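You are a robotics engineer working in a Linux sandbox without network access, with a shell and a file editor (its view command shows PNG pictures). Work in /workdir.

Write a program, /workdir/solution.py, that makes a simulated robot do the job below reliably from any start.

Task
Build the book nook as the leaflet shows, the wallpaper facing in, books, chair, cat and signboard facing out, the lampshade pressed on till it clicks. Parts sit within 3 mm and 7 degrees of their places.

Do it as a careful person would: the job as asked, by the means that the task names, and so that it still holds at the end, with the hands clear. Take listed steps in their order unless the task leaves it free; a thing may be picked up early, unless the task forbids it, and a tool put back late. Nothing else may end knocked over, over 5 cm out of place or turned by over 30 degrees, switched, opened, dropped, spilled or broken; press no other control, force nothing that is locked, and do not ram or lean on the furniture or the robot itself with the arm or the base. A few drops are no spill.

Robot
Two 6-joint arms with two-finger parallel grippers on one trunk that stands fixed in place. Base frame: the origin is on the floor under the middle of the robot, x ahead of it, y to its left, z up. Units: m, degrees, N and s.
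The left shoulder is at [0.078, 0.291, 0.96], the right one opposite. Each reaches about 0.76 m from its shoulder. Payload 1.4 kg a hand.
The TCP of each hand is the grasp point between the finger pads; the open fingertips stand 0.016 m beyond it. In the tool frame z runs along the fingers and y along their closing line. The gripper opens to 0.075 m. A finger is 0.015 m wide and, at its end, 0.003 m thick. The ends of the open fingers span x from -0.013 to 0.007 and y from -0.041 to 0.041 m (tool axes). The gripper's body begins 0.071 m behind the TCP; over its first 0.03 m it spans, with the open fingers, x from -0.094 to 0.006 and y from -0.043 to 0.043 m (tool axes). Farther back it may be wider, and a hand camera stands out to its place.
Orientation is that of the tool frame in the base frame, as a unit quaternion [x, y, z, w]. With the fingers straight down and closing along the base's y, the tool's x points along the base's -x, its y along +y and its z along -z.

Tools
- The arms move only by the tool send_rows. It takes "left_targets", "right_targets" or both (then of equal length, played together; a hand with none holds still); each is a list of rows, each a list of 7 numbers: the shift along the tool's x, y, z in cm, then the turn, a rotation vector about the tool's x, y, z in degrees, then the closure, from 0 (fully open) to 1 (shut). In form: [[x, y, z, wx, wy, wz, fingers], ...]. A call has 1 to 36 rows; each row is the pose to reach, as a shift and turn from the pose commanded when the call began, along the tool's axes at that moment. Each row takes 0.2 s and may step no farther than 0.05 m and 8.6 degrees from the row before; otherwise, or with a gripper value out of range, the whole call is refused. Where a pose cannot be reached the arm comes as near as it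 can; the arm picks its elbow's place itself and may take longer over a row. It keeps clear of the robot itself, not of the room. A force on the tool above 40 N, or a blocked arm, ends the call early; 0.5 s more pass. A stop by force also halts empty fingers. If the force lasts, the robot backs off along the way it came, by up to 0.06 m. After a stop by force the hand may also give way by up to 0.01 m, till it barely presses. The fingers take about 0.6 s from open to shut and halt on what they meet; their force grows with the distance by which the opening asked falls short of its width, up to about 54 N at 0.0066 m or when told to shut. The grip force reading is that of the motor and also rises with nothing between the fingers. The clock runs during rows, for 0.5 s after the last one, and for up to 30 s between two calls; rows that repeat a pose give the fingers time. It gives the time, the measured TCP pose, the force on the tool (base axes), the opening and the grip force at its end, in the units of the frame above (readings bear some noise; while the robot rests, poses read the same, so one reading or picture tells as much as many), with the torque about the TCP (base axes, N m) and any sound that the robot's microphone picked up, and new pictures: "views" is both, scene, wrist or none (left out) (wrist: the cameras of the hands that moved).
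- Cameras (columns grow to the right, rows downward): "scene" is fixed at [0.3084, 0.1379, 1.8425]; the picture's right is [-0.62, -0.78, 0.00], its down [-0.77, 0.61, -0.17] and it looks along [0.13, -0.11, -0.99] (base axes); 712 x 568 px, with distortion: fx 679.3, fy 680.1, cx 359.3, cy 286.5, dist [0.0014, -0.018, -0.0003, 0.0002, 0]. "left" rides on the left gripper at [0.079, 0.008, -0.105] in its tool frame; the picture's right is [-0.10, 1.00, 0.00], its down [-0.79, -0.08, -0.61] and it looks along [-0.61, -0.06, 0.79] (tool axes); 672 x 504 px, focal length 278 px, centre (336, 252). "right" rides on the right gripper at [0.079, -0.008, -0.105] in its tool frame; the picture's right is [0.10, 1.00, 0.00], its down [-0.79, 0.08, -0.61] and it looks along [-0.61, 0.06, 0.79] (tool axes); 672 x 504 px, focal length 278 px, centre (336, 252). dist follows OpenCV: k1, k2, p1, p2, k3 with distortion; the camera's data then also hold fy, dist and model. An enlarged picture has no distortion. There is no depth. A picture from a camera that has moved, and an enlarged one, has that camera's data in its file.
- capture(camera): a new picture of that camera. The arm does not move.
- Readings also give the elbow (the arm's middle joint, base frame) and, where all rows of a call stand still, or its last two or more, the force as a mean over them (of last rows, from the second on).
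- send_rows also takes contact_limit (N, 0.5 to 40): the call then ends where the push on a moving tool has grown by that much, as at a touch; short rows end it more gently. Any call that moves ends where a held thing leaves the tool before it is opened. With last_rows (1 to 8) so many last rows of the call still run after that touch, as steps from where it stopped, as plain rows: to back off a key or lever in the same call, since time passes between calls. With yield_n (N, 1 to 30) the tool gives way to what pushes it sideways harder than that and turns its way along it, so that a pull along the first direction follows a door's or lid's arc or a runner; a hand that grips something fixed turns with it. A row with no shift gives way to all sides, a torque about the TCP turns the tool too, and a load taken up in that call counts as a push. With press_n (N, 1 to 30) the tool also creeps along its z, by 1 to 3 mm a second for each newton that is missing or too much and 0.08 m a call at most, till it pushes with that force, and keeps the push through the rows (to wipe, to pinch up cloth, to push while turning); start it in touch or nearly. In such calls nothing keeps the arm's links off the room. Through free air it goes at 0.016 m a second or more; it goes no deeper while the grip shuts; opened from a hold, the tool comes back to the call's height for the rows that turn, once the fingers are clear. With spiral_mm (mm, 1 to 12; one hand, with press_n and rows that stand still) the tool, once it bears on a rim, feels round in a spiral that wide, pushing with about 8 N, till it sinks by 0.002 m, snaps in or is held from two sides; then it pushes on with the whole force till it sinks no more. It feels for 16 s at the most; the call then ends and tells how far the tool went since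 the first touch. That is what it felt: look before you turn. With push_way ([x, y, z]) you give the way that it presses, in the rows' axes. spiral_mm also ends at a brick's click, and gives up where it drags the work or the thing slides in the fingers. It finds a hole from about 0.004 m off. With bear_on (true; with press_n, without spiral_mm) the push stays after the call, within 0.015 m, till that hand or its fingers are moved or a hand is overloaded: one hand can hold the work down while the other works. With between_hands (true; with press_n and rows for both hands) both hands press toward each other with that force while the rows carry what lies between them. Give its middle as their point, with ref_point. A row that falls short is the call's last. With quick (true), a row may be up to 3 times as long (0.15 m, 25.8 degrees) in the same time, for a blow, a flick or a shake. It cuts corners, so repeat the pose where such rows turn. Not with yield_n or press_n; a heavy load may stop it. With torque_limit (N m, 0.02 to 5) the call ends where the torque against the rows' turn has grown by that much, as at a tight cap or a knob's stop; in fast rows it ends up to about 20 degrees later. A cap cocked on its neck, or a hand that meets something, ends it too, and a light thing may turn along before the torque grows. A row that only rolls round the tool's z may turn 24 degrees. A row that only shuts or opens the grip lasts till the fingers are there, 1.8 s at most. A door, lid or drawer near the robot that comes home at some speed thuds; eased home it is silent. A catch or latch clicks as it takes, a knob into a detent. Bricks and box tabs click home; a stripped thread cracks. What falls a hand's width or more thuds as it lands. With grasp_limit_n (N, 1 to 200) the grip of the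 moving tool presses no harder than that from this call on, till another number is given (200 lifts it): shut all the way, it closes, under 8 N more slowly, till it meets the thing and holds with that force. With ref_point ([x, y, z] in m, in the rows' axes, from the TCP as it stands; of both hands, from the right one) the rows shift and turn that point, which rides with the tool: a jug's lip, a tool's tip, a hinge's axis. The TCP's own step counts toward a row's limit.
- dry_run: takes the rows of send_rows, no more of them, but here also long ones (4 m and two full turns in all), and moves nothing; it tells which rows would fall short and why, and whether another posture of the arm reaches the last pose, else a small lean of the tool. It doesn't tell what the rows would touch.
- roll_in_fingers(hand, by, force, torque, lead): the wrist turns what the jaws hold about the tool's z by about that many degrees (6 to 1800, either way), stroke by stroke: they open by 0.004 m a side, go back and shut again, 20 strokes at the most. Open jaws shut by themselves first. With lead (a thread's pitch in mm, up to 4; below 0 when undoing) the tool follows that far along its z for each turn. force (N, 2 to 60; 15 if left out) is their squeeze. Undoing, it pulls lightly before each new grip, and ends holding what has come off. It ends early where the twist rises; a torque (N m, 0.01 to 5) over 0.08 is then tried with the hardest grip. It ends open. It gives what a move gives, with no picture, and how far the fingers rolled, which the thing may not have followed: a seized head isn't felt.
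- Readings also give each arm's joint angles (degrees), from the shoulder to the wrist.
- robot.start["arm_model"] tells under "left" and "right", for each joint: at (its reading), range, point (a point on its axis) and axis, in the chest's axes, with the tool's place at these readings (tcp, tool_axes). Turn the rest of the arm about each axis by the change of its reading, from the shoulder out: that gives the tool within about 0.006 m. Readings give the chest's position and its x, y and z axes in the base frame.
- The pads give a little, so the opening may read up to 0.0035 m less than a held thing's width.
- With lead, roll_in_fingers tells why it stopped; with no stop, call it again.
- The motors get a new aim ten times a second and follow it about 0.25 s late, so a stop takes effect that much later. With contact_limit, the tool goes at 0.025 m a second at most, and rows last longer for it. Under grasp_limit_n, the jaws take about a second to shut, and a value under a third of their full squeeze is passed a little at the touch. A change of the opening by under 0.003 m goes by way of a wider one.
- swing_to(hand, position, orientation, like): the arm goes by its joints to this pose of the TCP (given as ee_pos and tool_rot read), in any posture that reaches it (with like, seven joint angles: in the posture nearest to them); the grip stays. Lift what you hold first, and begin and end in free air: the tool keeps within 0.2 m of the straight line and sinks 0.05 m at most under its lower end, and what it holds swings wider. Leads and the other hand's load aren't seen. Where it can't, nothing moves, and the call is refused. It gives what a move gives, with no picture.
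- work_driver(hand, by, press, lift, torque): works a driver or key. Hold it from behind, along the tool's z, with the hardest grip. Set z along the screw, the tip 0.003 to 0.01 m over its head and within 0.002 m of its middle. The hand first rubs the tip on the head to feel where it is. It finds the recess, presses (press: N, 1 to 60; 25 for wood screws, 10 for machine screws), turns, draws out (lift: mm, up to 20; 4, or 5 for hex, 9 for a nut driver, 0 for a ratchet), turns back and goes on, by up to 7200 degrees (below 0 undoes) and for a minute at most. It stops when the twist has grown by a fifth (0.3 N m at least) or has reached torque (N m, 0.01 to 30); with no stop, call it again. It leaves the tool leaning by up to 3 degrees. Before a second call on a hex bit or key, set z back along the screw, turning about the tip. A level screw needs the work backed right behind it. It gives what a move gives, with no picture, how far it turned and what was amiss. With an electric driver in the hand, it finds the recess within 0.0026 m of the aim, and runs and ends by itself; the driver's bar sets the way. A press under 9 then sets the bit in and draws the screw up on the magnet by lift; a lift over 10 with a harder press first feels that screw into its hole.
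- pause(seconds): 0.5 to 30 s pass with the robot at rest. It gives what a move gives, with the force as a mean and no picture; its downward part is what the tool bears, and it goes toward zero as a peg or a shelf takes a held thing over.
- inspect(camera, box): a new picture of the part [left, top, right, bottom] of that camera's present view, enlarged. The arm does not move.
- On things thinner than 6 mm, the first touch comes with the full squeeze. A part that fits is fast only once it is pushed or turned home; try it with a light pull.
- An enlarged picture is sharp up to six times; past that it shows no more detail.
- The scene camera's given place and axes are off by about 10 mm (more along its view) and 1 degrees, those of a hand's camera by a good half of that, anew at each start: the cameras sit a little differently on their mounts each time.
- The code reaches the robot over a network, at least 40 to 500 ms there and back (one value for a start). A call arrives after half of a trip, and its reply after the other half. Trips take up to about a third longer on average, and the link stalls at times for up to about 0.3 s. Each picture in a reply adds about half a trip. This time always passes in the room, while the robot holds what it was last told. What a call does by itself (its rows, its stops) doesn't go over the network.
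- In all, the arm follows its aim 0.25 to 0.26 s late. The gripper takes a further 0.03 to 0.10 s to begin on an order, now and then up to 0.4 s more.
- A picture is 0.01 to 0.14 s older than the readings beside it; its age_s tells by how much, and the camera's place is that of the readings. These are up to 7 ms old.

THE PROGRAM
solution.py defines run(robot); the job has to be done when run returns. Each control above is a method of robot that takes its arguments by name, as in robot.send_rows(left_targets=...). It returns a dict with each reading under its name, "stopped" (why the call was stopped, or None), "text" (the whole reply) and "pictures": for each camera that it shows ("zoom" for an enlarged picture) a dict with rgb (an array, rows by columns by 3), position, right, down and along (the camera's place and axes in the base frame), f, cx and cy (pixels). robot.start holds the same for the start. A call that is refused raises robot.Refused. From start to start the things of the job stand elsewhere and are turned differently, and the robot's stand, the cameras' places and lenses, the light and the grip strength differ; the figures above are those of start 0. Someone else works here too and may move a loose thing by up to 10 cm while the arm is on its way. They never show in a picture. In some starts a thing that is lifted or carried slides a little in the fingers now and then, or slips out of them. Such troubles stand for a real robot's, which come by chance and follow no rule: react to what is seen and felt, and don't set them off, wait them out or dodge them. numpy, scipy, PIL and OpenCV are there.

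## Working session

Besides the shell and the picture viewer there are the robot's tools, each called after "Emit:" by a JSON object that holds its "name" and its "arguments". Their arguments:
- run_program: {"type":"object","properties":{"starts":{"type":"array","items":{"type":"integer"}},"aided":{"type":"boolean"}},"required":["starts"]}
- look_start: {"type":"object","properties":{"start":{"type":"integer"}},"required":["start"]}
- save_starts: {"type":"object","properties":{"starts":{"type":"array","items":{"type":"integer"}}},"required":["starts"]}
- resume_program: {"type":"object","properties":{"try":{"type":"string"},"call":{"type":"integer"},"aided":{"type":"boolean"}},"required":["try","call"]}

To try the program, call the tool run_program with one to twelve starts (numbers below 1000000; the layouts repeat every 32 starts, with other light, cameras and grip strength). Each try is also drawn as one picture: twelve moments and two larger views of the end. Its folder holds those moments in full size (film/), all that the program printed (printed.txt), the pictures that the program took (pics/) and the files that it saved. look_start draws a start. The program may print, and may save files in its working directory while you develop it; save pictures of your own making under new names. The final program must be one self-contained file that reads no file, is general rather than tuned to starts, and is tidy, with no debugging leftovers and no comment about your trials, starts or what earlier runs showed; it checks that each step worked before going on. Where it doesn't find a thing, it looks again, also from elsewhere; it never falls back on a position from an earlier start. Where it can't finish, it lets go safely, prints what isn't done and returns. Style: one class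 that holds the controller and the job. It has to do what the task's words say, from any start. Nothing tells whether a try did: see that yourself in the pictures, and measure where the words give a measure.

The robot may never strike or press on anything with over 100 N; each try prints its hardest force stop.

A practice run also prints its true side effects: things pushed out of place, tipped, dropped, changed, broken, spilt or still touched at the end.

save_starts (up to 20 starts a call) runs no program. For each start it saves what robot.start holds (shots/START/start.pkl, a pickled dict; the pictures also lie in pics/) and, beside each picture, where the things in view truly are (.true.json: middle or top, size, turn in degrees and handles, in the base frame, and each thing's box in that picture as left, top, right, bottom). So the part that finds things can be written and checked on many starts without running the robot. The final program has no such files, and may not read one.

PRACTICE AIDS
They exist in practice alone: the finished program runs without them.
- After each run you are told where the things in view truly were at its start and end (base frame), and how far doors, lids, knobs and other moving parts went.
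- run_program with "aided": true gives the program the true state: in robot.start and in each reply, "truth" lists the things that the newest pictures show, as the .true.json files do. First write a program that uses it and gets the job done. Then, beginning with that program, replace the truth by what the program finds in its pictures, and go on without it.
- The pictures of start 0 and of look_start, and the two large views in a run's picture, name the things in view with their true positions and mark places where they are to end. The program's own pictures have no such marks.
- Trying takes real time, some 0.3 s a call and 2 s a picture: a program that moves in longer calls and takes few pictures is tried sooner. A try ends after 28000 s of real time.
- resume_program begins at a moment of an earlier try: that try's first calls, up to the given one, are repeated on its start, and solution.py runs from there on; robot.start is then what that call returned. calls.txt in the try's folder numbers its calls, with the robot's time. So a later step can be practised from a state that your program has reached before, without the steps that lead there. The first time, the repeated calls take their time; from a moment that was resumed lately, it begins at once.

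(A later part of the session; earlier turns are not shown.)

Emit:
{"name": "run_program", "arguments": {"starts": [32,34,36,37,39,42]}}

```text
start 32: the program ran to its end; ended at 2267 s after 848 calls; force stops 0; side effects: none; picture: runs/027_start32/film.png
truly, at the start (base frame, m): model floor middle [0.563, 0.114, 0.75], turned -87.0 degrees; model bookshelf middle [0.689, 0.014, 0.757], turned -61.0 degrees; model bookshelf middle [0.419, -0.047, 0.757], turned 50.0 degrees; model bookshelf middle [0.504, -0.09, 0.757], turned -81.0 degrees; model armchair middle [0.451, -0.179, 0.761], turned -162.0 degrees; model pot plant middle [0.481, -0.012, 0.752], turned -46.0 degrees; model lamp stand middle [0.516, -0.154, 0.773], turned 97.0 degrees; model footstool middle [0.652, -0.2, 0.747], turned 1.0 degrees; model table leg middle [0.45, -0.233, 0.754], turned 36.0 degrees; model table disc middle [0.579, -0.053, 0.747], turned -41.0 degrees; model teapot middle [0.668, 0.104, 0.748], turned 168.0 degrees; model window wall middle [0.616, 0.302, 0.809], turned -102.0 degrees; model picture wall middle [0.575, 0.311, 0.813], turned -102.0 degrees; model clock wall middle [0.534, 0.319, 0.813], turned -102.0 degrees; model signboard middle [0.417, 0.447, 0.762], turned -84.0 degrees; model railing middle [0.428, 0.342, 0.762], turned -84.0 degrees
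truly, at the end (base frame, m): model floor middle [0.438, 0.116, 0.75], turned -87.0 degrees; model bookshelf middle [0.479, 0.156, 0.772], turned -87.0 degrees; model bookshelf middle [0.478, 0.156, 0.802], turned -87.0 degrees; model bookshelf middle [0.478, 0.156, 0.832], turned -87.0 degrees; model armchair middle [0.452, 0.096, 0.776], turned -87.0 degrees; model pot plant middle [0.479, 0.156, 0.857], turned -28.0 degrees; model lamp stand middle [0.483, 0.062, 0.788], turned 115.0 degrees; model footstool middle [0.411, 0.094, 0.762], turned 35.0 degrees; model table leg middle [0.429, 0.143, 0.769], turned 54.0 degrees; model table disc middle [0.429, 0.143, 0.786], turned -38.0 degrees; model teapot middle [0.429, 0.143, 0.796], turned -82.0 degrees; model window wall middle [0.498, 0.118, 0.81], turned -87.0 degrees; model picture wall middle [0.434, 0.191, 0.814], turned 3.0 degrees; model clock wall middle [0.442, 0.041, 0.814], turned -177.0 degrees; model signboard middle [0.393, 0.113, 0.892], turned -87.0 degrees; model railing middle [0.38, 0.075, 0.763], turned -87.0 degrees
Trouble: the red shelf is not where it was
Trouble: the cat does not go into its seat
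Trouble: the front beam does not go into its seat
The book nook is built.
seated 19

start 34: the program ran to its end; ended at 1056 s after 531 calls; force stops 0; side effects: none; picture: runs/027_start34/film.png
truly, at the start (base frame, m): model floor middle [0.553, 0.094, 0.75], turned -90.0 degrees; model bookshelf middle [0.43, -0.129, 0.757], turned 89.0 degrees; model bookshelf middle [0.708, -0.309, 0.757], turned -84.0 degrees; model bookshelf middle [0.462, -0.246, 0.757], turned 7.0 degrees; model armchair middle [0.408, -0.308, 0.761], turned 158.0 degrees; model pot plant middle [0.385, -0.176, 0.752], turned -89.0 degrees; model lamp stand middle [0.373, -0.134, 0.773], turned 154.0 degrees; model footstool middle [0.445, -0.196, 0.747], turned 56.0 degrees; model table leg middle [0.566, -0.057, 0.754], turned 15.0 degrees; model table disc middle [0.68, -0.038, 0.747], turned -155.0 degrees; model teapot middle [0.57, -0.109, 0.748], turned 130.0 degrees; model window wall middle [0.661, 0.318, 0.809], turned -71.0 degrees; model picture wall middle [0.622, 0.305, 0.813], turned -71.0 degrees; model clock wall middle [0.582, 0.292, 0.813], turned -71.0 degrees; model signboard middle [0.49, 0.449, 0.762], turned -92.0 degrees; model railing middle [0.487, 0.343, 0.762], turned -92.0 degrees
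truly, at the end (base frame, m): model floor middle [0.434, 0.101, 0.75], turned -1.0 degrees; model bookshelf middle [0.397, 0.145, 0.772], turned -1.0 degrees; model bookshelf middle [0.397, 0.145, 0.802], turned -1.0 degrees; model bookshelf middle [0.398, 0.146, 0.832], turned -1.0 degrees; model armchair middle [0.454, 0.115, 0.776], turned -1.0 degrees; model pot plant middle [0.398, 0.146, 0.857], turned -107.0 degrees; model lamp stand middle [0.49, 0.141, 0.788], turned -178.0 degrees; model footstool middle [0.453, 0.072, 0.762], turned 83.0 degrees; model table disc middle [0.405, 0.094, 0.786], turned -112.0 degrees; model teapot middle [0.405, 0.094, 0.796], turned 0.0 degrees; model window wall middle [0.435, 0.161, 0.81], turned -1.0 degrees; model picture wall middle [0.627, 0.296, 0.813], turned -57.0 degrees; model clock wall middle [0.591, 0.273, 0.813], turned -58.0 degrees; model signboard middle [0.49, 0.449, 0.762], turned -92.0 degrees; model railing middle [0.47, 0.04, 0.763], turned -2.0 degrees; model cat middle [0.382, 0.056, 0.771], turned -1.0 degrees
Trouble: the picture wall is out of reach
Trouble: the picture wall is out of reach
Trouble: the picture wall is out of reach
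Trouble: the picture wall is out of reach
Trouble: the picture wall is out of reach
Trouble: the picture wall is out of reach
Trouble: the picture wall is out of reach
Trouble: the picture wall is out of reach
Trouble: the picture wall is out of reach
Not done: picture wall, clock wall, back beam, front beam, signboard.
seated 14

start 36: the program ran to its end; ended at 1207 s after 532 calls; force stops 0; side effects: none; picture: runs/027_start36/film.png
truly, at the start (base frame, m): model floor middle [0.509, 0.075, 0.75], turned 109.0 degrees; model bookshelf middle [0.435, -0.165, 0.757], turned -148.0 degrees; model bookshelf middle [0.288, -0.178, 0.757], turned 178.0 degrees; model bookshelf middle [0.481, -0.264, 0.757], turned -134.0 degrees; model armchair middle [0.396, -0.293, 0.761], turned 157.0 degrees; model pot plant middle [0.383, -0.093, 0.752], turned 161.0 degrees; model lamp stand middle [0.339, -0.115, 0.773], turned -132.0 degrees; model footstool middle [0.346, -0.18, 0.747], turned -49.0 degrees; model table leg middle [0.551, -0.135, 0.754], turned -72.0 degrees; model table disc middle [0.549, -0.255, 0.747], turned 58.0 degrees; model teapot middle [0.473, -0.075, 0.748], turned 120.0 degrees; model window wall middle [0.544, 0.304, 0.809], turned -74.0 degrees; model picture wall middle [0.504, 0.293, 0.813], turned -74.0 degrees; model clock wall middle [0.464, 0.281, 0.813], turned -74.0 degrees; model signboard middle [0.37, 0.4, 0.762], turned -94.0 degrees; model railing middle [0.363, 0.295, 0.762], turned -94.0 degrees
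truly, at the end (base frame, m): model floor middle [0.386, 0.04, 0.75], turned 81.0 degrees; model bookshelf middle [0.337, 0.008, 0.772], turned 81.0 degrees; model bookshelf middle [0.337, 0.008, 0.802], turned 81.0 degrees; model bookshelf middle [0.338, 0.009, 0.832], turned 81.0 degrees; model armchair middle [0.375, 0.061, 0.776], turned 81.0 degrees; model pot plant middle [0.338, 0.008, 0.857], turned 154.0 degrees; model lamp stand middle [0.353, 0.101, 0.788], turned -110.0 degrees; model footstool middle [0.417, 0.055, 0.762], turned -87.0 degrees; model table leg middle [0.39, 0.01, 0.769], turned 144.0 degrees; model table disc middle [0.39, 0.01, 0.786], turned 96.0 degrees; model teapot middle [0.39, 0.01, 0.796], turned 83.0 degrees; model window wall middle [0.327, 0.049, 0.81], turned 81.0 degrees; model picture wall middle [0.375, -0.035, 0.814], turned 171.0 degrees; model clock wall middle [0.398, 0.114, 0.814], turned -9.0 degrees; model signboard middle [0.431, 0.033, 0.892], turned 82.0 degrees; model railing middle [0.451, 0.068, 0.763], turned 81.0 degrees
The book nook is built.
seated 19

start 37: the program ran to its end; ended at 748 s after 384 calls; force stops 0; side effects: nook chair is still touched; picture: runs/027_start37/film.png
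truly, at the start (base frame, m): model floor middle [0.51, 0.029, 0.75], turned -89.0 degrees; model bookshelf middle [0.355, -0.194, 0.757], turned 151.0 degrees; model bookshelf middle [0.534, -0.112, 0.757], turned -142.0 degrees; model bookshelf middle [0.58, -0.225, 0.757], turned -11.0 degrees; model armchair middle [0.553, -0.338, 0.761], turned 113.0 degrees; model pot plant middle [0.691, -0.386, 0.752], turned -141.0 degrees; model lamp stand middle [0.654, -0.274, 0.773], turned -98.0 degrees; model footstool middle [0.387, -0.329, 0.747], turned -47.0 degrees; model table leg middle [0.441, -0.179, 0.754], turned -138.0 degrees; model table disc middle [0.438, -0.25, 0.747], turned -177.0 degrees; model teapot middle [0.578, -0.271, 0.748], turned -162.0 degrees; model window wall middle [0.561, 0.259, 0.809], turned -73.0 degrees; model picture wall middle [0.521, 0.247, 0.813], turned -73.0 degrees; model clock wall middle [0.48, 0.235, 0.813], turned -73.0 degrees; model signboard middle [0.393, 0.363, 0.762], turned -97.0 degrees; model railing middle [0.38, 0.258, 0.762], turned -97.0 degrees
truly, at the end (base frame, m): model floor middle [0.387, 0.02, 0.75], turned -89.0 degrees; model bookshelf middle [0.451, 0.06, 0.765], turned -89.0 degrees; model bookshelf middle [0.497, 0.06, 0.75], turned -80.0 degrees; model bookshelf middle [0.547, 0.059, 0.75], turned -102.0 degrees; model armchair middle [0.032, -0.535, 1.011], turned 176.0 degrees; model pot plant middle [0.608, 0.057, 0.748], turned -85.0 degrees; model lamp stand middle [0.476, -0.022, 0.759], turned -55.0 degrees; model footstool middle [0.387, -0.329, 0.747], turned -47.0 degrees; model table leg middle [0.441, -0.179, 0.754], turned -138.0 degrees; model table disc middle [0.438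, -0.25, 0.747], turned -177.0 degrees; model teapot middle [0.578, -0.271, 0.748], turned -162.0 degrees; model window wall middle [0.561, 0.259, 0.809], turned -73.0 degrees; model picture wall middle [0.521, 0.247, 0.813], turned -73.0 degrees; model clock wall middle [0.48, 0.235, 0.813], turned -73.0 degrees; model signboard middle [0.393, 0.363, 0.762], turned -97.0 degrees; model railing middle [0.38, 0.258, 0.762], turned -97.0 degrees
Trouble: the blue shelf is not where it was
Trouble: the floor is not where it was
Trouble: the red shelf cannot be found
imensions (has 0, gufunc core with signature (n?,k),(k,m?)->(n?,m?) requires 1)

seated 6

start 39: the program ran to its end; ended at 1270 s after 612 calls; force stops 0; side effects: none; picture: runs/027_start39/film.png
truly, at the start (base frame, m): model floor middle [0.547, 0.035, 0.75], turned -69.0 degrees; model bookshelf middle [0.492, -0.148, 0.757], turned 96.0 degrees; model bookshelf middle [0.493, -0.242, 0.757], turned 62.0 degrees; model bookshelf middle [0.386, -0.113, 0.757], turned -165.0 degrees; model armchair middle [0.563, -0.251, 0.761], turned 133.0 degrees; model pot plant middle [0.432, -0.192, 0.752], turned 86.0 degrees; model lamp stand middle [0.598, -0.141, 0.773], turned -171.0 degrees; model footstool middle [0.343, -0.267, 0.747], turned -14.0 degrees; model table leg middle [0.414, -0.366, 0.754], turned 162.0 degrees; model table disc middle [0.369, -0.192, 0.747], turned 73.0 degrees; model teapot middle [0.45, -0.097, 0.748], turned 111.0 degrees; model window wall middle [0.536, 0.253, 0.809], turned -83.0 degrees; model picture wall middle [0.494, 0.247, 0.813], turned -83.0 degrees; model clock wall middle [0.452, 0.242, 0.813], turned -83.0 degrees; model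 signboard middle [0.364, 0.372, 0.762], turned -94.0 degrees; model railing middle [0.357, 0.267, 0.762], turned -94.0 degrees
truly, at the end (base frame, m): model floor middle [0.392, 0.041, 0.75], turned -5.0 degrees; model bookshelf middle [0.358, 0.087, 0.772], turned -5.0 degrees; model bookshelf middle [0.358, 0.087, 0.802], turned -5.0 degrees; model bookshelf middle [0.358, 0.087, 0.832], turned -4.0 degrees; model armchair middle [0.412, 0.053, 0.776], turned -5.0 degrees; model pot plant middle [0.359, 0.088, 0.857], turned 128.0 degrees; model lamp stand middle [0.451, 0.077, 0.788], turned -147.0 degrees; model footstool middle [0.409, 0.011, 0.762], turned 27.0 degrees; model table leg middle [0.363, 0.036, 0.769], turned 111.0 degrees; model table disc middle [0.363, 0.036, 0.786], turned 112.0 degrees; model teapot middle [0.364, 0.036, 0.796], turned -3.0 degrees; model window wall middle [0.397, 0.1, 0.81], turned -5.0 degrees; model picture wall middle [0.316, 0.047, 0.815], turned 85.0 degrees; model clock wall middle [0.466, 0.034, 0.814], turned -95.0 degrees; model signboard middle [0.387, -0.005, 0.893], turned -6.0 degrees; model railing middle [0.423, -0.022, 0.763], turned -6.0 degrees
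The book nook is built.
seated 19

start 42: the program ran to its end; ended at 2244 s after 1045 calls; force stops 0; side effects: none; picture: runs/027_start42/film.png
truly, at the start (base frame, m): model floor middle [0.51, 0.015, 0.75], turned -90.0 degrees; model bookshelf middle [0.549, -0.331, 0.757], turned 90.0 degrees; model bookshelf middle [0.493, -0.169, 0.757], turned 78.0 degrees; model bookshelf middle [0.381, -0.227, 0.757], turned -120.0 degrees; model armchair middle [0.555, -0.194, 0.761], turned 67.0 degrees; model pot plant middle [0.631, 0.076, 0.752], turned 73.0 degrees; model lamp stand middle [0.485, -0.238, 0.773], turned -55.0 degrees; model footstool middle [0.356, -0.338, 0.747], turned 73.0 degrees; model table leg middle [0.349, -0.143, 0.754], turned -92.0 degrees; model table disc middle [0.493, -0.326, 0.747], turned -77.0 degrees; model teapot middle [0.44, -0.186, 0.748], turned -178.0 degrees; model window wall middle [0.605, 0.235, 0.809], turned -94.0 degrees; model picture wall middle [0.563, 0.238, 0.813], turned -94.0 degrees; model clock wall middle [0.521, 0.241, 0.813], turned -94.0 degrees; model signboard middle [0.418, 0.32, 0.762], turned -80.0 degrees; model railing middle [0.437, 0.216, 0.762], turned -80.0 degrees
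truly, at the end (base frame, m): model floor middle [0.402, -0.007, 0.75], turned -117.0 degrees; model bookshelf middle [0.458, 0.008, 0.772], turned -116.0 degrees; model bookshelf middle [0.458, 0.007, 0.802], turned -116.0 degrees; model bookshelf middle [0.458, 0.007, 0.832], turned -116.0 degrees; model armchair middle [0.406, -0.032, 0.776], turned -117.0 degrees; model pot plant middle [0.458, 0.007, 0.857], turned 48.0 degrees; model lamp stand middle [0.414, -0.076, 0.788], turned -51.0 degrees; model footstool middle [0.368, -0.013, 0.762], turned -147.0 degrees; model table leg middle [0.408, 0.021, 0.769], turned 47.0 degrees; model table disc middle [0.407, 0.021, 0.786], turned 47.0 degrees; model teapot middle [0.408, 0.021, 0.796], turned -112.0 degrees; model window wall middle [0.456, -0.035, 0.81], turned -117.0 degrees; model picture wall middle [0.578, 0.21, 0.813], turned -151.0 degrees; model clock wall middle [0.56, 0.243, 0.814], turned -152.0 degrees; model signboard middle [0.418, 0.32, 0.762], turned -80.0 degrees; model railing middle [0.332, -0.014, 0.763], turned -117.0 degrees
Trouble: the cat does not go into its seat
Trouble: the cat does not go into its seat
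Trouble: the cat does not go into its seat
Trouble: the cat does not go into its seat
Trouble: the cat does not go into its seat
Trouble: the cat does not go into its seat
Trouble: the picture wall is out of reach
Trouble: the picture wall is out of reach
Trouble: the picture wall is out of reach
Trouble: the picture wall is out of reach
Trouble: the picture wall is out of reach
Trouble: the picture wall is out of reach
Trouble: the picture wall is out of reach
Trouble: the picture wall is out of reach
Trouble: the picture wall is out of reach
Not done: picture wall, clock wall, back beam, front beam, signboard.
seated 14
```

```bash
cd /workdir; python3 tmp/sum.py 027; cat tmp/top.txt | head -14; cut -c1-230 tmp/stress.txt
```

```text
32 slide wall@69 | stow front | stow back | slide floor@118 | !red shelf is not where it was c142 p62 | red she:4 | green s:4 | blue sh:3 | pot pla:3 | lamp st:3 | lampsha:5 | armchai:3 | footsto:5 | watch | table l:3 | watch | table d:7 | watch | watch | teapot:21 | railing:3 | watch | watch | !cat does not go into its seat c536 p204 | cat:4 | window :3 | picture:3 | slide wall@587 | clock w:4 | back be:5 | watch | watch | !front beam does not go into its seat c768 p280 | watch | front b:12 | signboa:5 | END t2267 c848 p304 cpu396 []
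34 slide wall@62 | slide wall@93 | slide wall@105 | stow front | stow back | slide floor@145 | red she:3 | green s:3 | blue sh:3 | pot pla:3 | lamp st:4 | lampsha:6 | stow armchair | armchai:4 | watch | footsto:3 | watch | table l:3 | table d:4 | stow teapot | teapot:4 | railing:3 | cat:3 | window :5 | slide wall@494 | !picture wall is out of reach c521 p204 | !picture wall is out of reach c524 p205 | !picture wall is out of reach c525 p206 | !picture wall is out of reach c526 p207 | !picture wall is out of reach c527 p208 | !picture wall is out of reach c528 p209 | !picture wall is out of reach c529 p210 | !picture wall is out of reach c530 p211 | !picture wall is out of reach c531 p212 | END t1036 c531 p212 cpu228 ['p
36 stow back | slide floor@89 | watch | red she:3 | green s:3 | blue sh:3 | pot pla:3 | lamp st:3 | lampsha:3 | armchai:4 | watch | footsto:4 | watch | table l:4 | watch | table d:3 | watch | teapot:6 | railing:3 | watch | cat:7 | window :5 | picture:3 | clock w:4 | back be:4 | front b:5 | signboa:3 | END t1207 c532 p213 cpu255 []
37 !blue shelf is not where it was c55 p35 | stow front | stow back | slide floor@100 | watch | red she:7 | green s:3 | blue sh:5 | watch | pot pla:3 | lamp st:4 | lampsha:5 | stow armchair | !floor is not where it was c293 p121 | !red shelf cannot be found c381 p199 | EXC in body / in pose / in relative ValueError: matmul: Input operand 0 does not have enough dimensions (h | END t748 c384 p200 cpu203 ['ar
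39 stow front | stow back | slide floor@90 | watch | red she:3 | green s:3 | blue sh:3 | watch | watch | pot pla:11 | lamp st:4 | lampsha:5 | stow armchair | armchai:3 | footsto:3 | watch | watch | table l:12 | watch | table d:5 | watch | teapot:5 | railing:5 | cat:5 | window :5 | picture:3 | clock w:5 | watch | back be:8 | front b:3 | signboa:5 | END t1270 c612 p239 cpu304 []
42 slide wall@67 | stow front | stow back | slide floor@123 | red she:5 | green s:4 | blue sh:4 | pot pla:3 | lamp st:4 | lampsha:5 | stow armchair | armchai:4 | watch | watch | watch | footsto:17 | table l:4 | table d:5 | watch | teapot:12 | railing:3 | watch | watch | !cat does not go into its seat c559 p213 | watch | watch | !cat does not go into its seat c634 p236 | watch | watch | !cat does not go into its seat c708 p260 | watch | watch | !cat does not go into its seat c777 p282 | watch | watch | !cat does not go into its seat c856 p306 | watch | watch | !cat does not go into its seat c937 p331 | watch | watch | cat:16 | slide wall@999 | window :3 | !picture wall is out of reach c1034 p363 | !picture wall is out of reach c1038 p364 | !picture wall is out of reach c1039 p365 | !picture wall is out of reach c1040 p366 | !picture wall is out of reach c1041 p367 | !picture wall is out of reach c1042 p368 | !picture wall is out of reach c1043 p369 | !picture wall is out of reach c1044 p370 | !picture wall is out of reach c1045 p371 | END t2233 c1045 p371 cpu386 ['
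top - 06:29:07 up  7:46,  0 users,  load average: 4.88, 3.71, 1.96
Tasks: 109 total, 5 running, 104 sleep, 0 d-sleep, 0 stopped, 0 zombie
%Cpu(s): 83.7 us,  2.0 sy, 10.2 ni,  0.0 id,  0.0 wa,  0.0 hi,  0.0 si,  4.1 st 
MiB Mem :   3984.8 total,   2540.2 free,   1268.6 used,    403.2 buff/cache     
MiB Swap:      0.0 total,      0.0 free,      0.0 used.   2716.2 avail Mem 

  PID USER      PR  NI    VIRT    RES    SHR S  %CPU  %MEM     TIME+ COMMAND
10839 agent     20   0  551796 173916  54192 R  82.2   4.3   0:46.09 python3.13
10833 agent     20   0  558056 180524  54548 R  77.7   4.4   0:44.14 python3.13
10815 agent     39  19  431400 122824  49464 R  13.7   3.0   0:54.13 python3.13
10851 agent     39  19  428940 128060  49492 R  13.7   3.1   0:38.15 python3.13
10906 agent     20   0    8484   5600   3344 R   4.6   0.1   0:00.01 top
    1 root      10 -10   77460  20424  10040 S   0.0   0.5   2:18.36 process_a+
    2 root      20   0       0      0      0 S   0.0   0.0   0:00.01 kthreadd
S1 33 ok sim 651s pics 174 cpu 25s 179 -93 98 stows 3 slides 4 clock wa l l43 c15.4 sk-26 | armchair r l0 c1.5+0.1+5.4
S0 32 ok sim 709s pics 174 cpu 26s -87 -98 92 stows 4 slides 3 
S3 35 ok sim 625s pics 154 cpu 35s 5 -78 -90 stows 3 slides 1 
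S2 34 ok sim 748s pics 179 cpu 39s 176 -78 84 stows 3 slides 4 clock wa l l38 c9.9 sk13 | clock wa l l47 c11.5 sk26 | clock wa l l53 c13.0 sk-26
S5 38 FAIL the picture wall is out of reach sim 503s pics 132 cpu 35s 69 112 -90 stows 4 slides 2 clock wa l l53 c16.9 sk13 | blue she r l30 c5.0+0.2+0.1
S4 36 ok sim 655s pics 156 cpu 45s -87 -62 -88 stows 3 slides 1 
S6 40 ok sim 769s pics 175 cpu 58s -88 -104 81 stows 4 slides 3 armchair l l50 c5.2+0.2+1.2
S7 41 ok sim 718s pics 167 cpu 106s 173 -88 91 stows 5 slides 1 green sh l l38 c7.0 sk26
S9 32 FAIL the picture wall is out of reach sim 476s pics 119 cpu 158s -95 89 102 stows 3 slides 1 red shel l l50 c5.3 sk-26
S8 43 ok sim 766s pics 179 cpu 240s 86 -96 87 stows 7 slides 2 
S10 33 FAIL the wall rack is out of reach sim 23s pics 5 cpu 47s 14 105 -76 stows 0 slides 1 clock wa l l53 c16.5 sk13
S11 34 ok sim 751s pics 178 cpu 199s -83 -60 90 stows 4 slides 4 
S12 35 ok sim 618s pics 150 cpu 172s -101 -71 -97 stows 2 slides 1 
S13 36 ok sim 598s pics 144 cpu 90s 10 92 -93 stows 1 slides 1 
S14 38 FAIL the picture wall is out of reach sim 525s pics 131 cpu 86s -88 124 -86 stows 5 slides 1 
S15 40 ok sim 749s pics 175 cpu 107s 179 81 85 stows 6 slides 2 
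S16 41 FAIL the clock wall is out of reach sim 513s pics 130 cpu 114s -2 -76 -86 stows 3 slides 2 green sh l l38 c4.9 sk-26
S17 43 FAIL the red shelf is out of reach sim 74s pics 16 cpu 53s 89 84 96 stows 2 slides 1 
S18 32 ok sim 608s pics 164 cpu 83s -87 -98 -85 stows 3 slides 3 
S19 33 ok sim 630s pics 167 cpu 61s -102 -81 -74 stows 2 slides 3 
S20 34 ok sim 635s pics 172 cpu 67s 177 -79 -89 stows 2 slides 4 
S21 35 ok sim 625s pics 149 cpu 71s 166 100 86 stows 2 slides 1 
S23 38 ok sim 639s pics 155 cpu 63s -97 120 -95 stows 3 slides 1 
S22 36 ok sim 671s pics 155 cpu 77s -56 -72 86 stows 3 slides 1 teapot r l8 c0.5+0.4+5.4
S24 40 ok sim 707s pics 175 cpu 59s -102 -105 -97 stows 5 slides 3 red shel l l43 c6.1 sk26
S25 41 FAIL the clock wall is out of reach sim 542s pics 142 cpu 64s -1 -97 -87 stows 3 slides 3 
S26 43 ok sim 715s pics 175 cpu 55s -92 -86 -90 stows 4 slides 3 
S27 32 ok sim 591s pics 156 cpu 62s -94 61 95 stows 3 slides 1 
S29 34 FAIL the picture wall is out of reach sim 468s pics 125 cpu 25s -176 -77 -92 stows 3 slides 2 clock wa l l47 c17.4 sk-26
S28 33 FAIL the clock wall is out of reach sim 495s pics 129 cpu 35s -103 102 -81 stows 3 slides 1 green sh r l47 c4.7 sk-13
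S30 35 ok sim 668s pics 149 cpu 35s -174 -84 86 stows 2 slides 1 
S31 36 ok sim 637s pics 154 cpu 36s -178 100 -96 stows 3 slides 1 
S32 38 ok sim 685s pics 178 cpu 38s -173 -67 -84 stows 5 slides 3 clock wa l l47 c5.1
S33 40 ok sim 729s pics 174 cpu 44s -179 -105 89 stows 4 slides 3 
S34 41 ok sim 661s pics 160 cpu 47s -70 -70 -83 stows 4 slides 1 green sh l l30 c7.2 sk-26
S35 43 ok sim 655s pics 159 cpu 44s -90 -103 -90 stows 3 slides 2 
S36 32 FAIL the picture wall is out of reach sim 473s pics 127 cpu 39s -90 -97 -78 stows 3 slides 2 
S37 33 FAIL the picture wall is out of reach sim 482s pics 125 cpu 44s -166 106 -75 stows 4 slides 1 
S38 34 FAIL the picture wall is out of reach sim 494s pics 127 cpu 33s -85 -60 83 stows 3 slides 2 
S39 35 ok sim 661s pics 154 cpu 36s 84 -90 93 stows 3 slides 1 
S40 36 ok sim 641s pics 154 cpu 35s -178 106 -98 stows 2 slides 2 
S41 38 FAIL the picture wall is out of reach sim 504s pics 119 cpu 32s 1 115 94 stows 3 slides 1 
S42 40 FAIL the teapot is out of reach sim 327s pics 97 cpu 30s -97 95 87 stows 4 slides 1 
S43 41 FAIL the green shelf is out of reach sim 150s pics 33 cpu 22s 14 -95 92 stows 3 slides 2 
S44 43 ok sim 696s pics 165 cpu 29s 89 -103 87 stows 5 slides 1 red shel l l38 c5.5 sk13
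```

View /workdir/runs/027_start37/film.png

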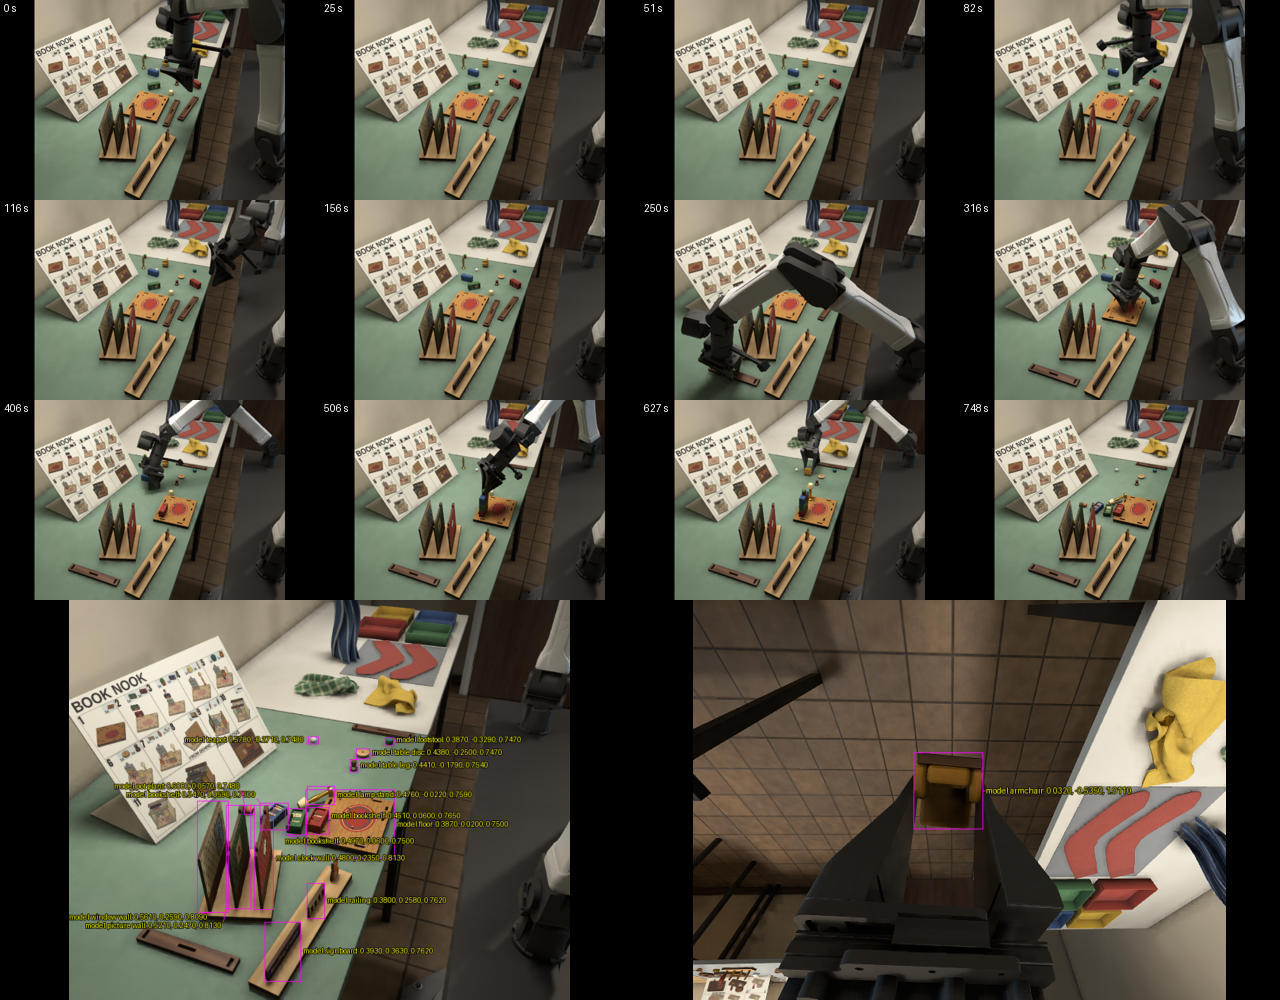

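```bash
cd /workdir; ls; wc -l src/*.py; ls runs | tail -5; cat mk.sh
```

```text
__pycache__
exp
mk.sh
pics
runs
shots
solution.py
src
src_018
src_026
start0
tmp
   203 src/arm.py
   133 src/belief.py
   174 src/eyes.py
    92 src/geom.py
  1046 src/job.py
   269 src/kit.py
   242 src/room.py
   296 src/vision.py
  2455 total
027_start34
027_start36
027_start37
027_start39
027_start42
#!/bin/bash
cat src/geom.py src/vision.py src/kit.py src/belief.py src/arm.py $(ls src/room.py src/eyes.py src/plan.py src/job.py 2>/dev/null) $(for e in "$@"; do echo exp/$e.py; done) > solution.py; python3 -m py_compile solution.py; date
```

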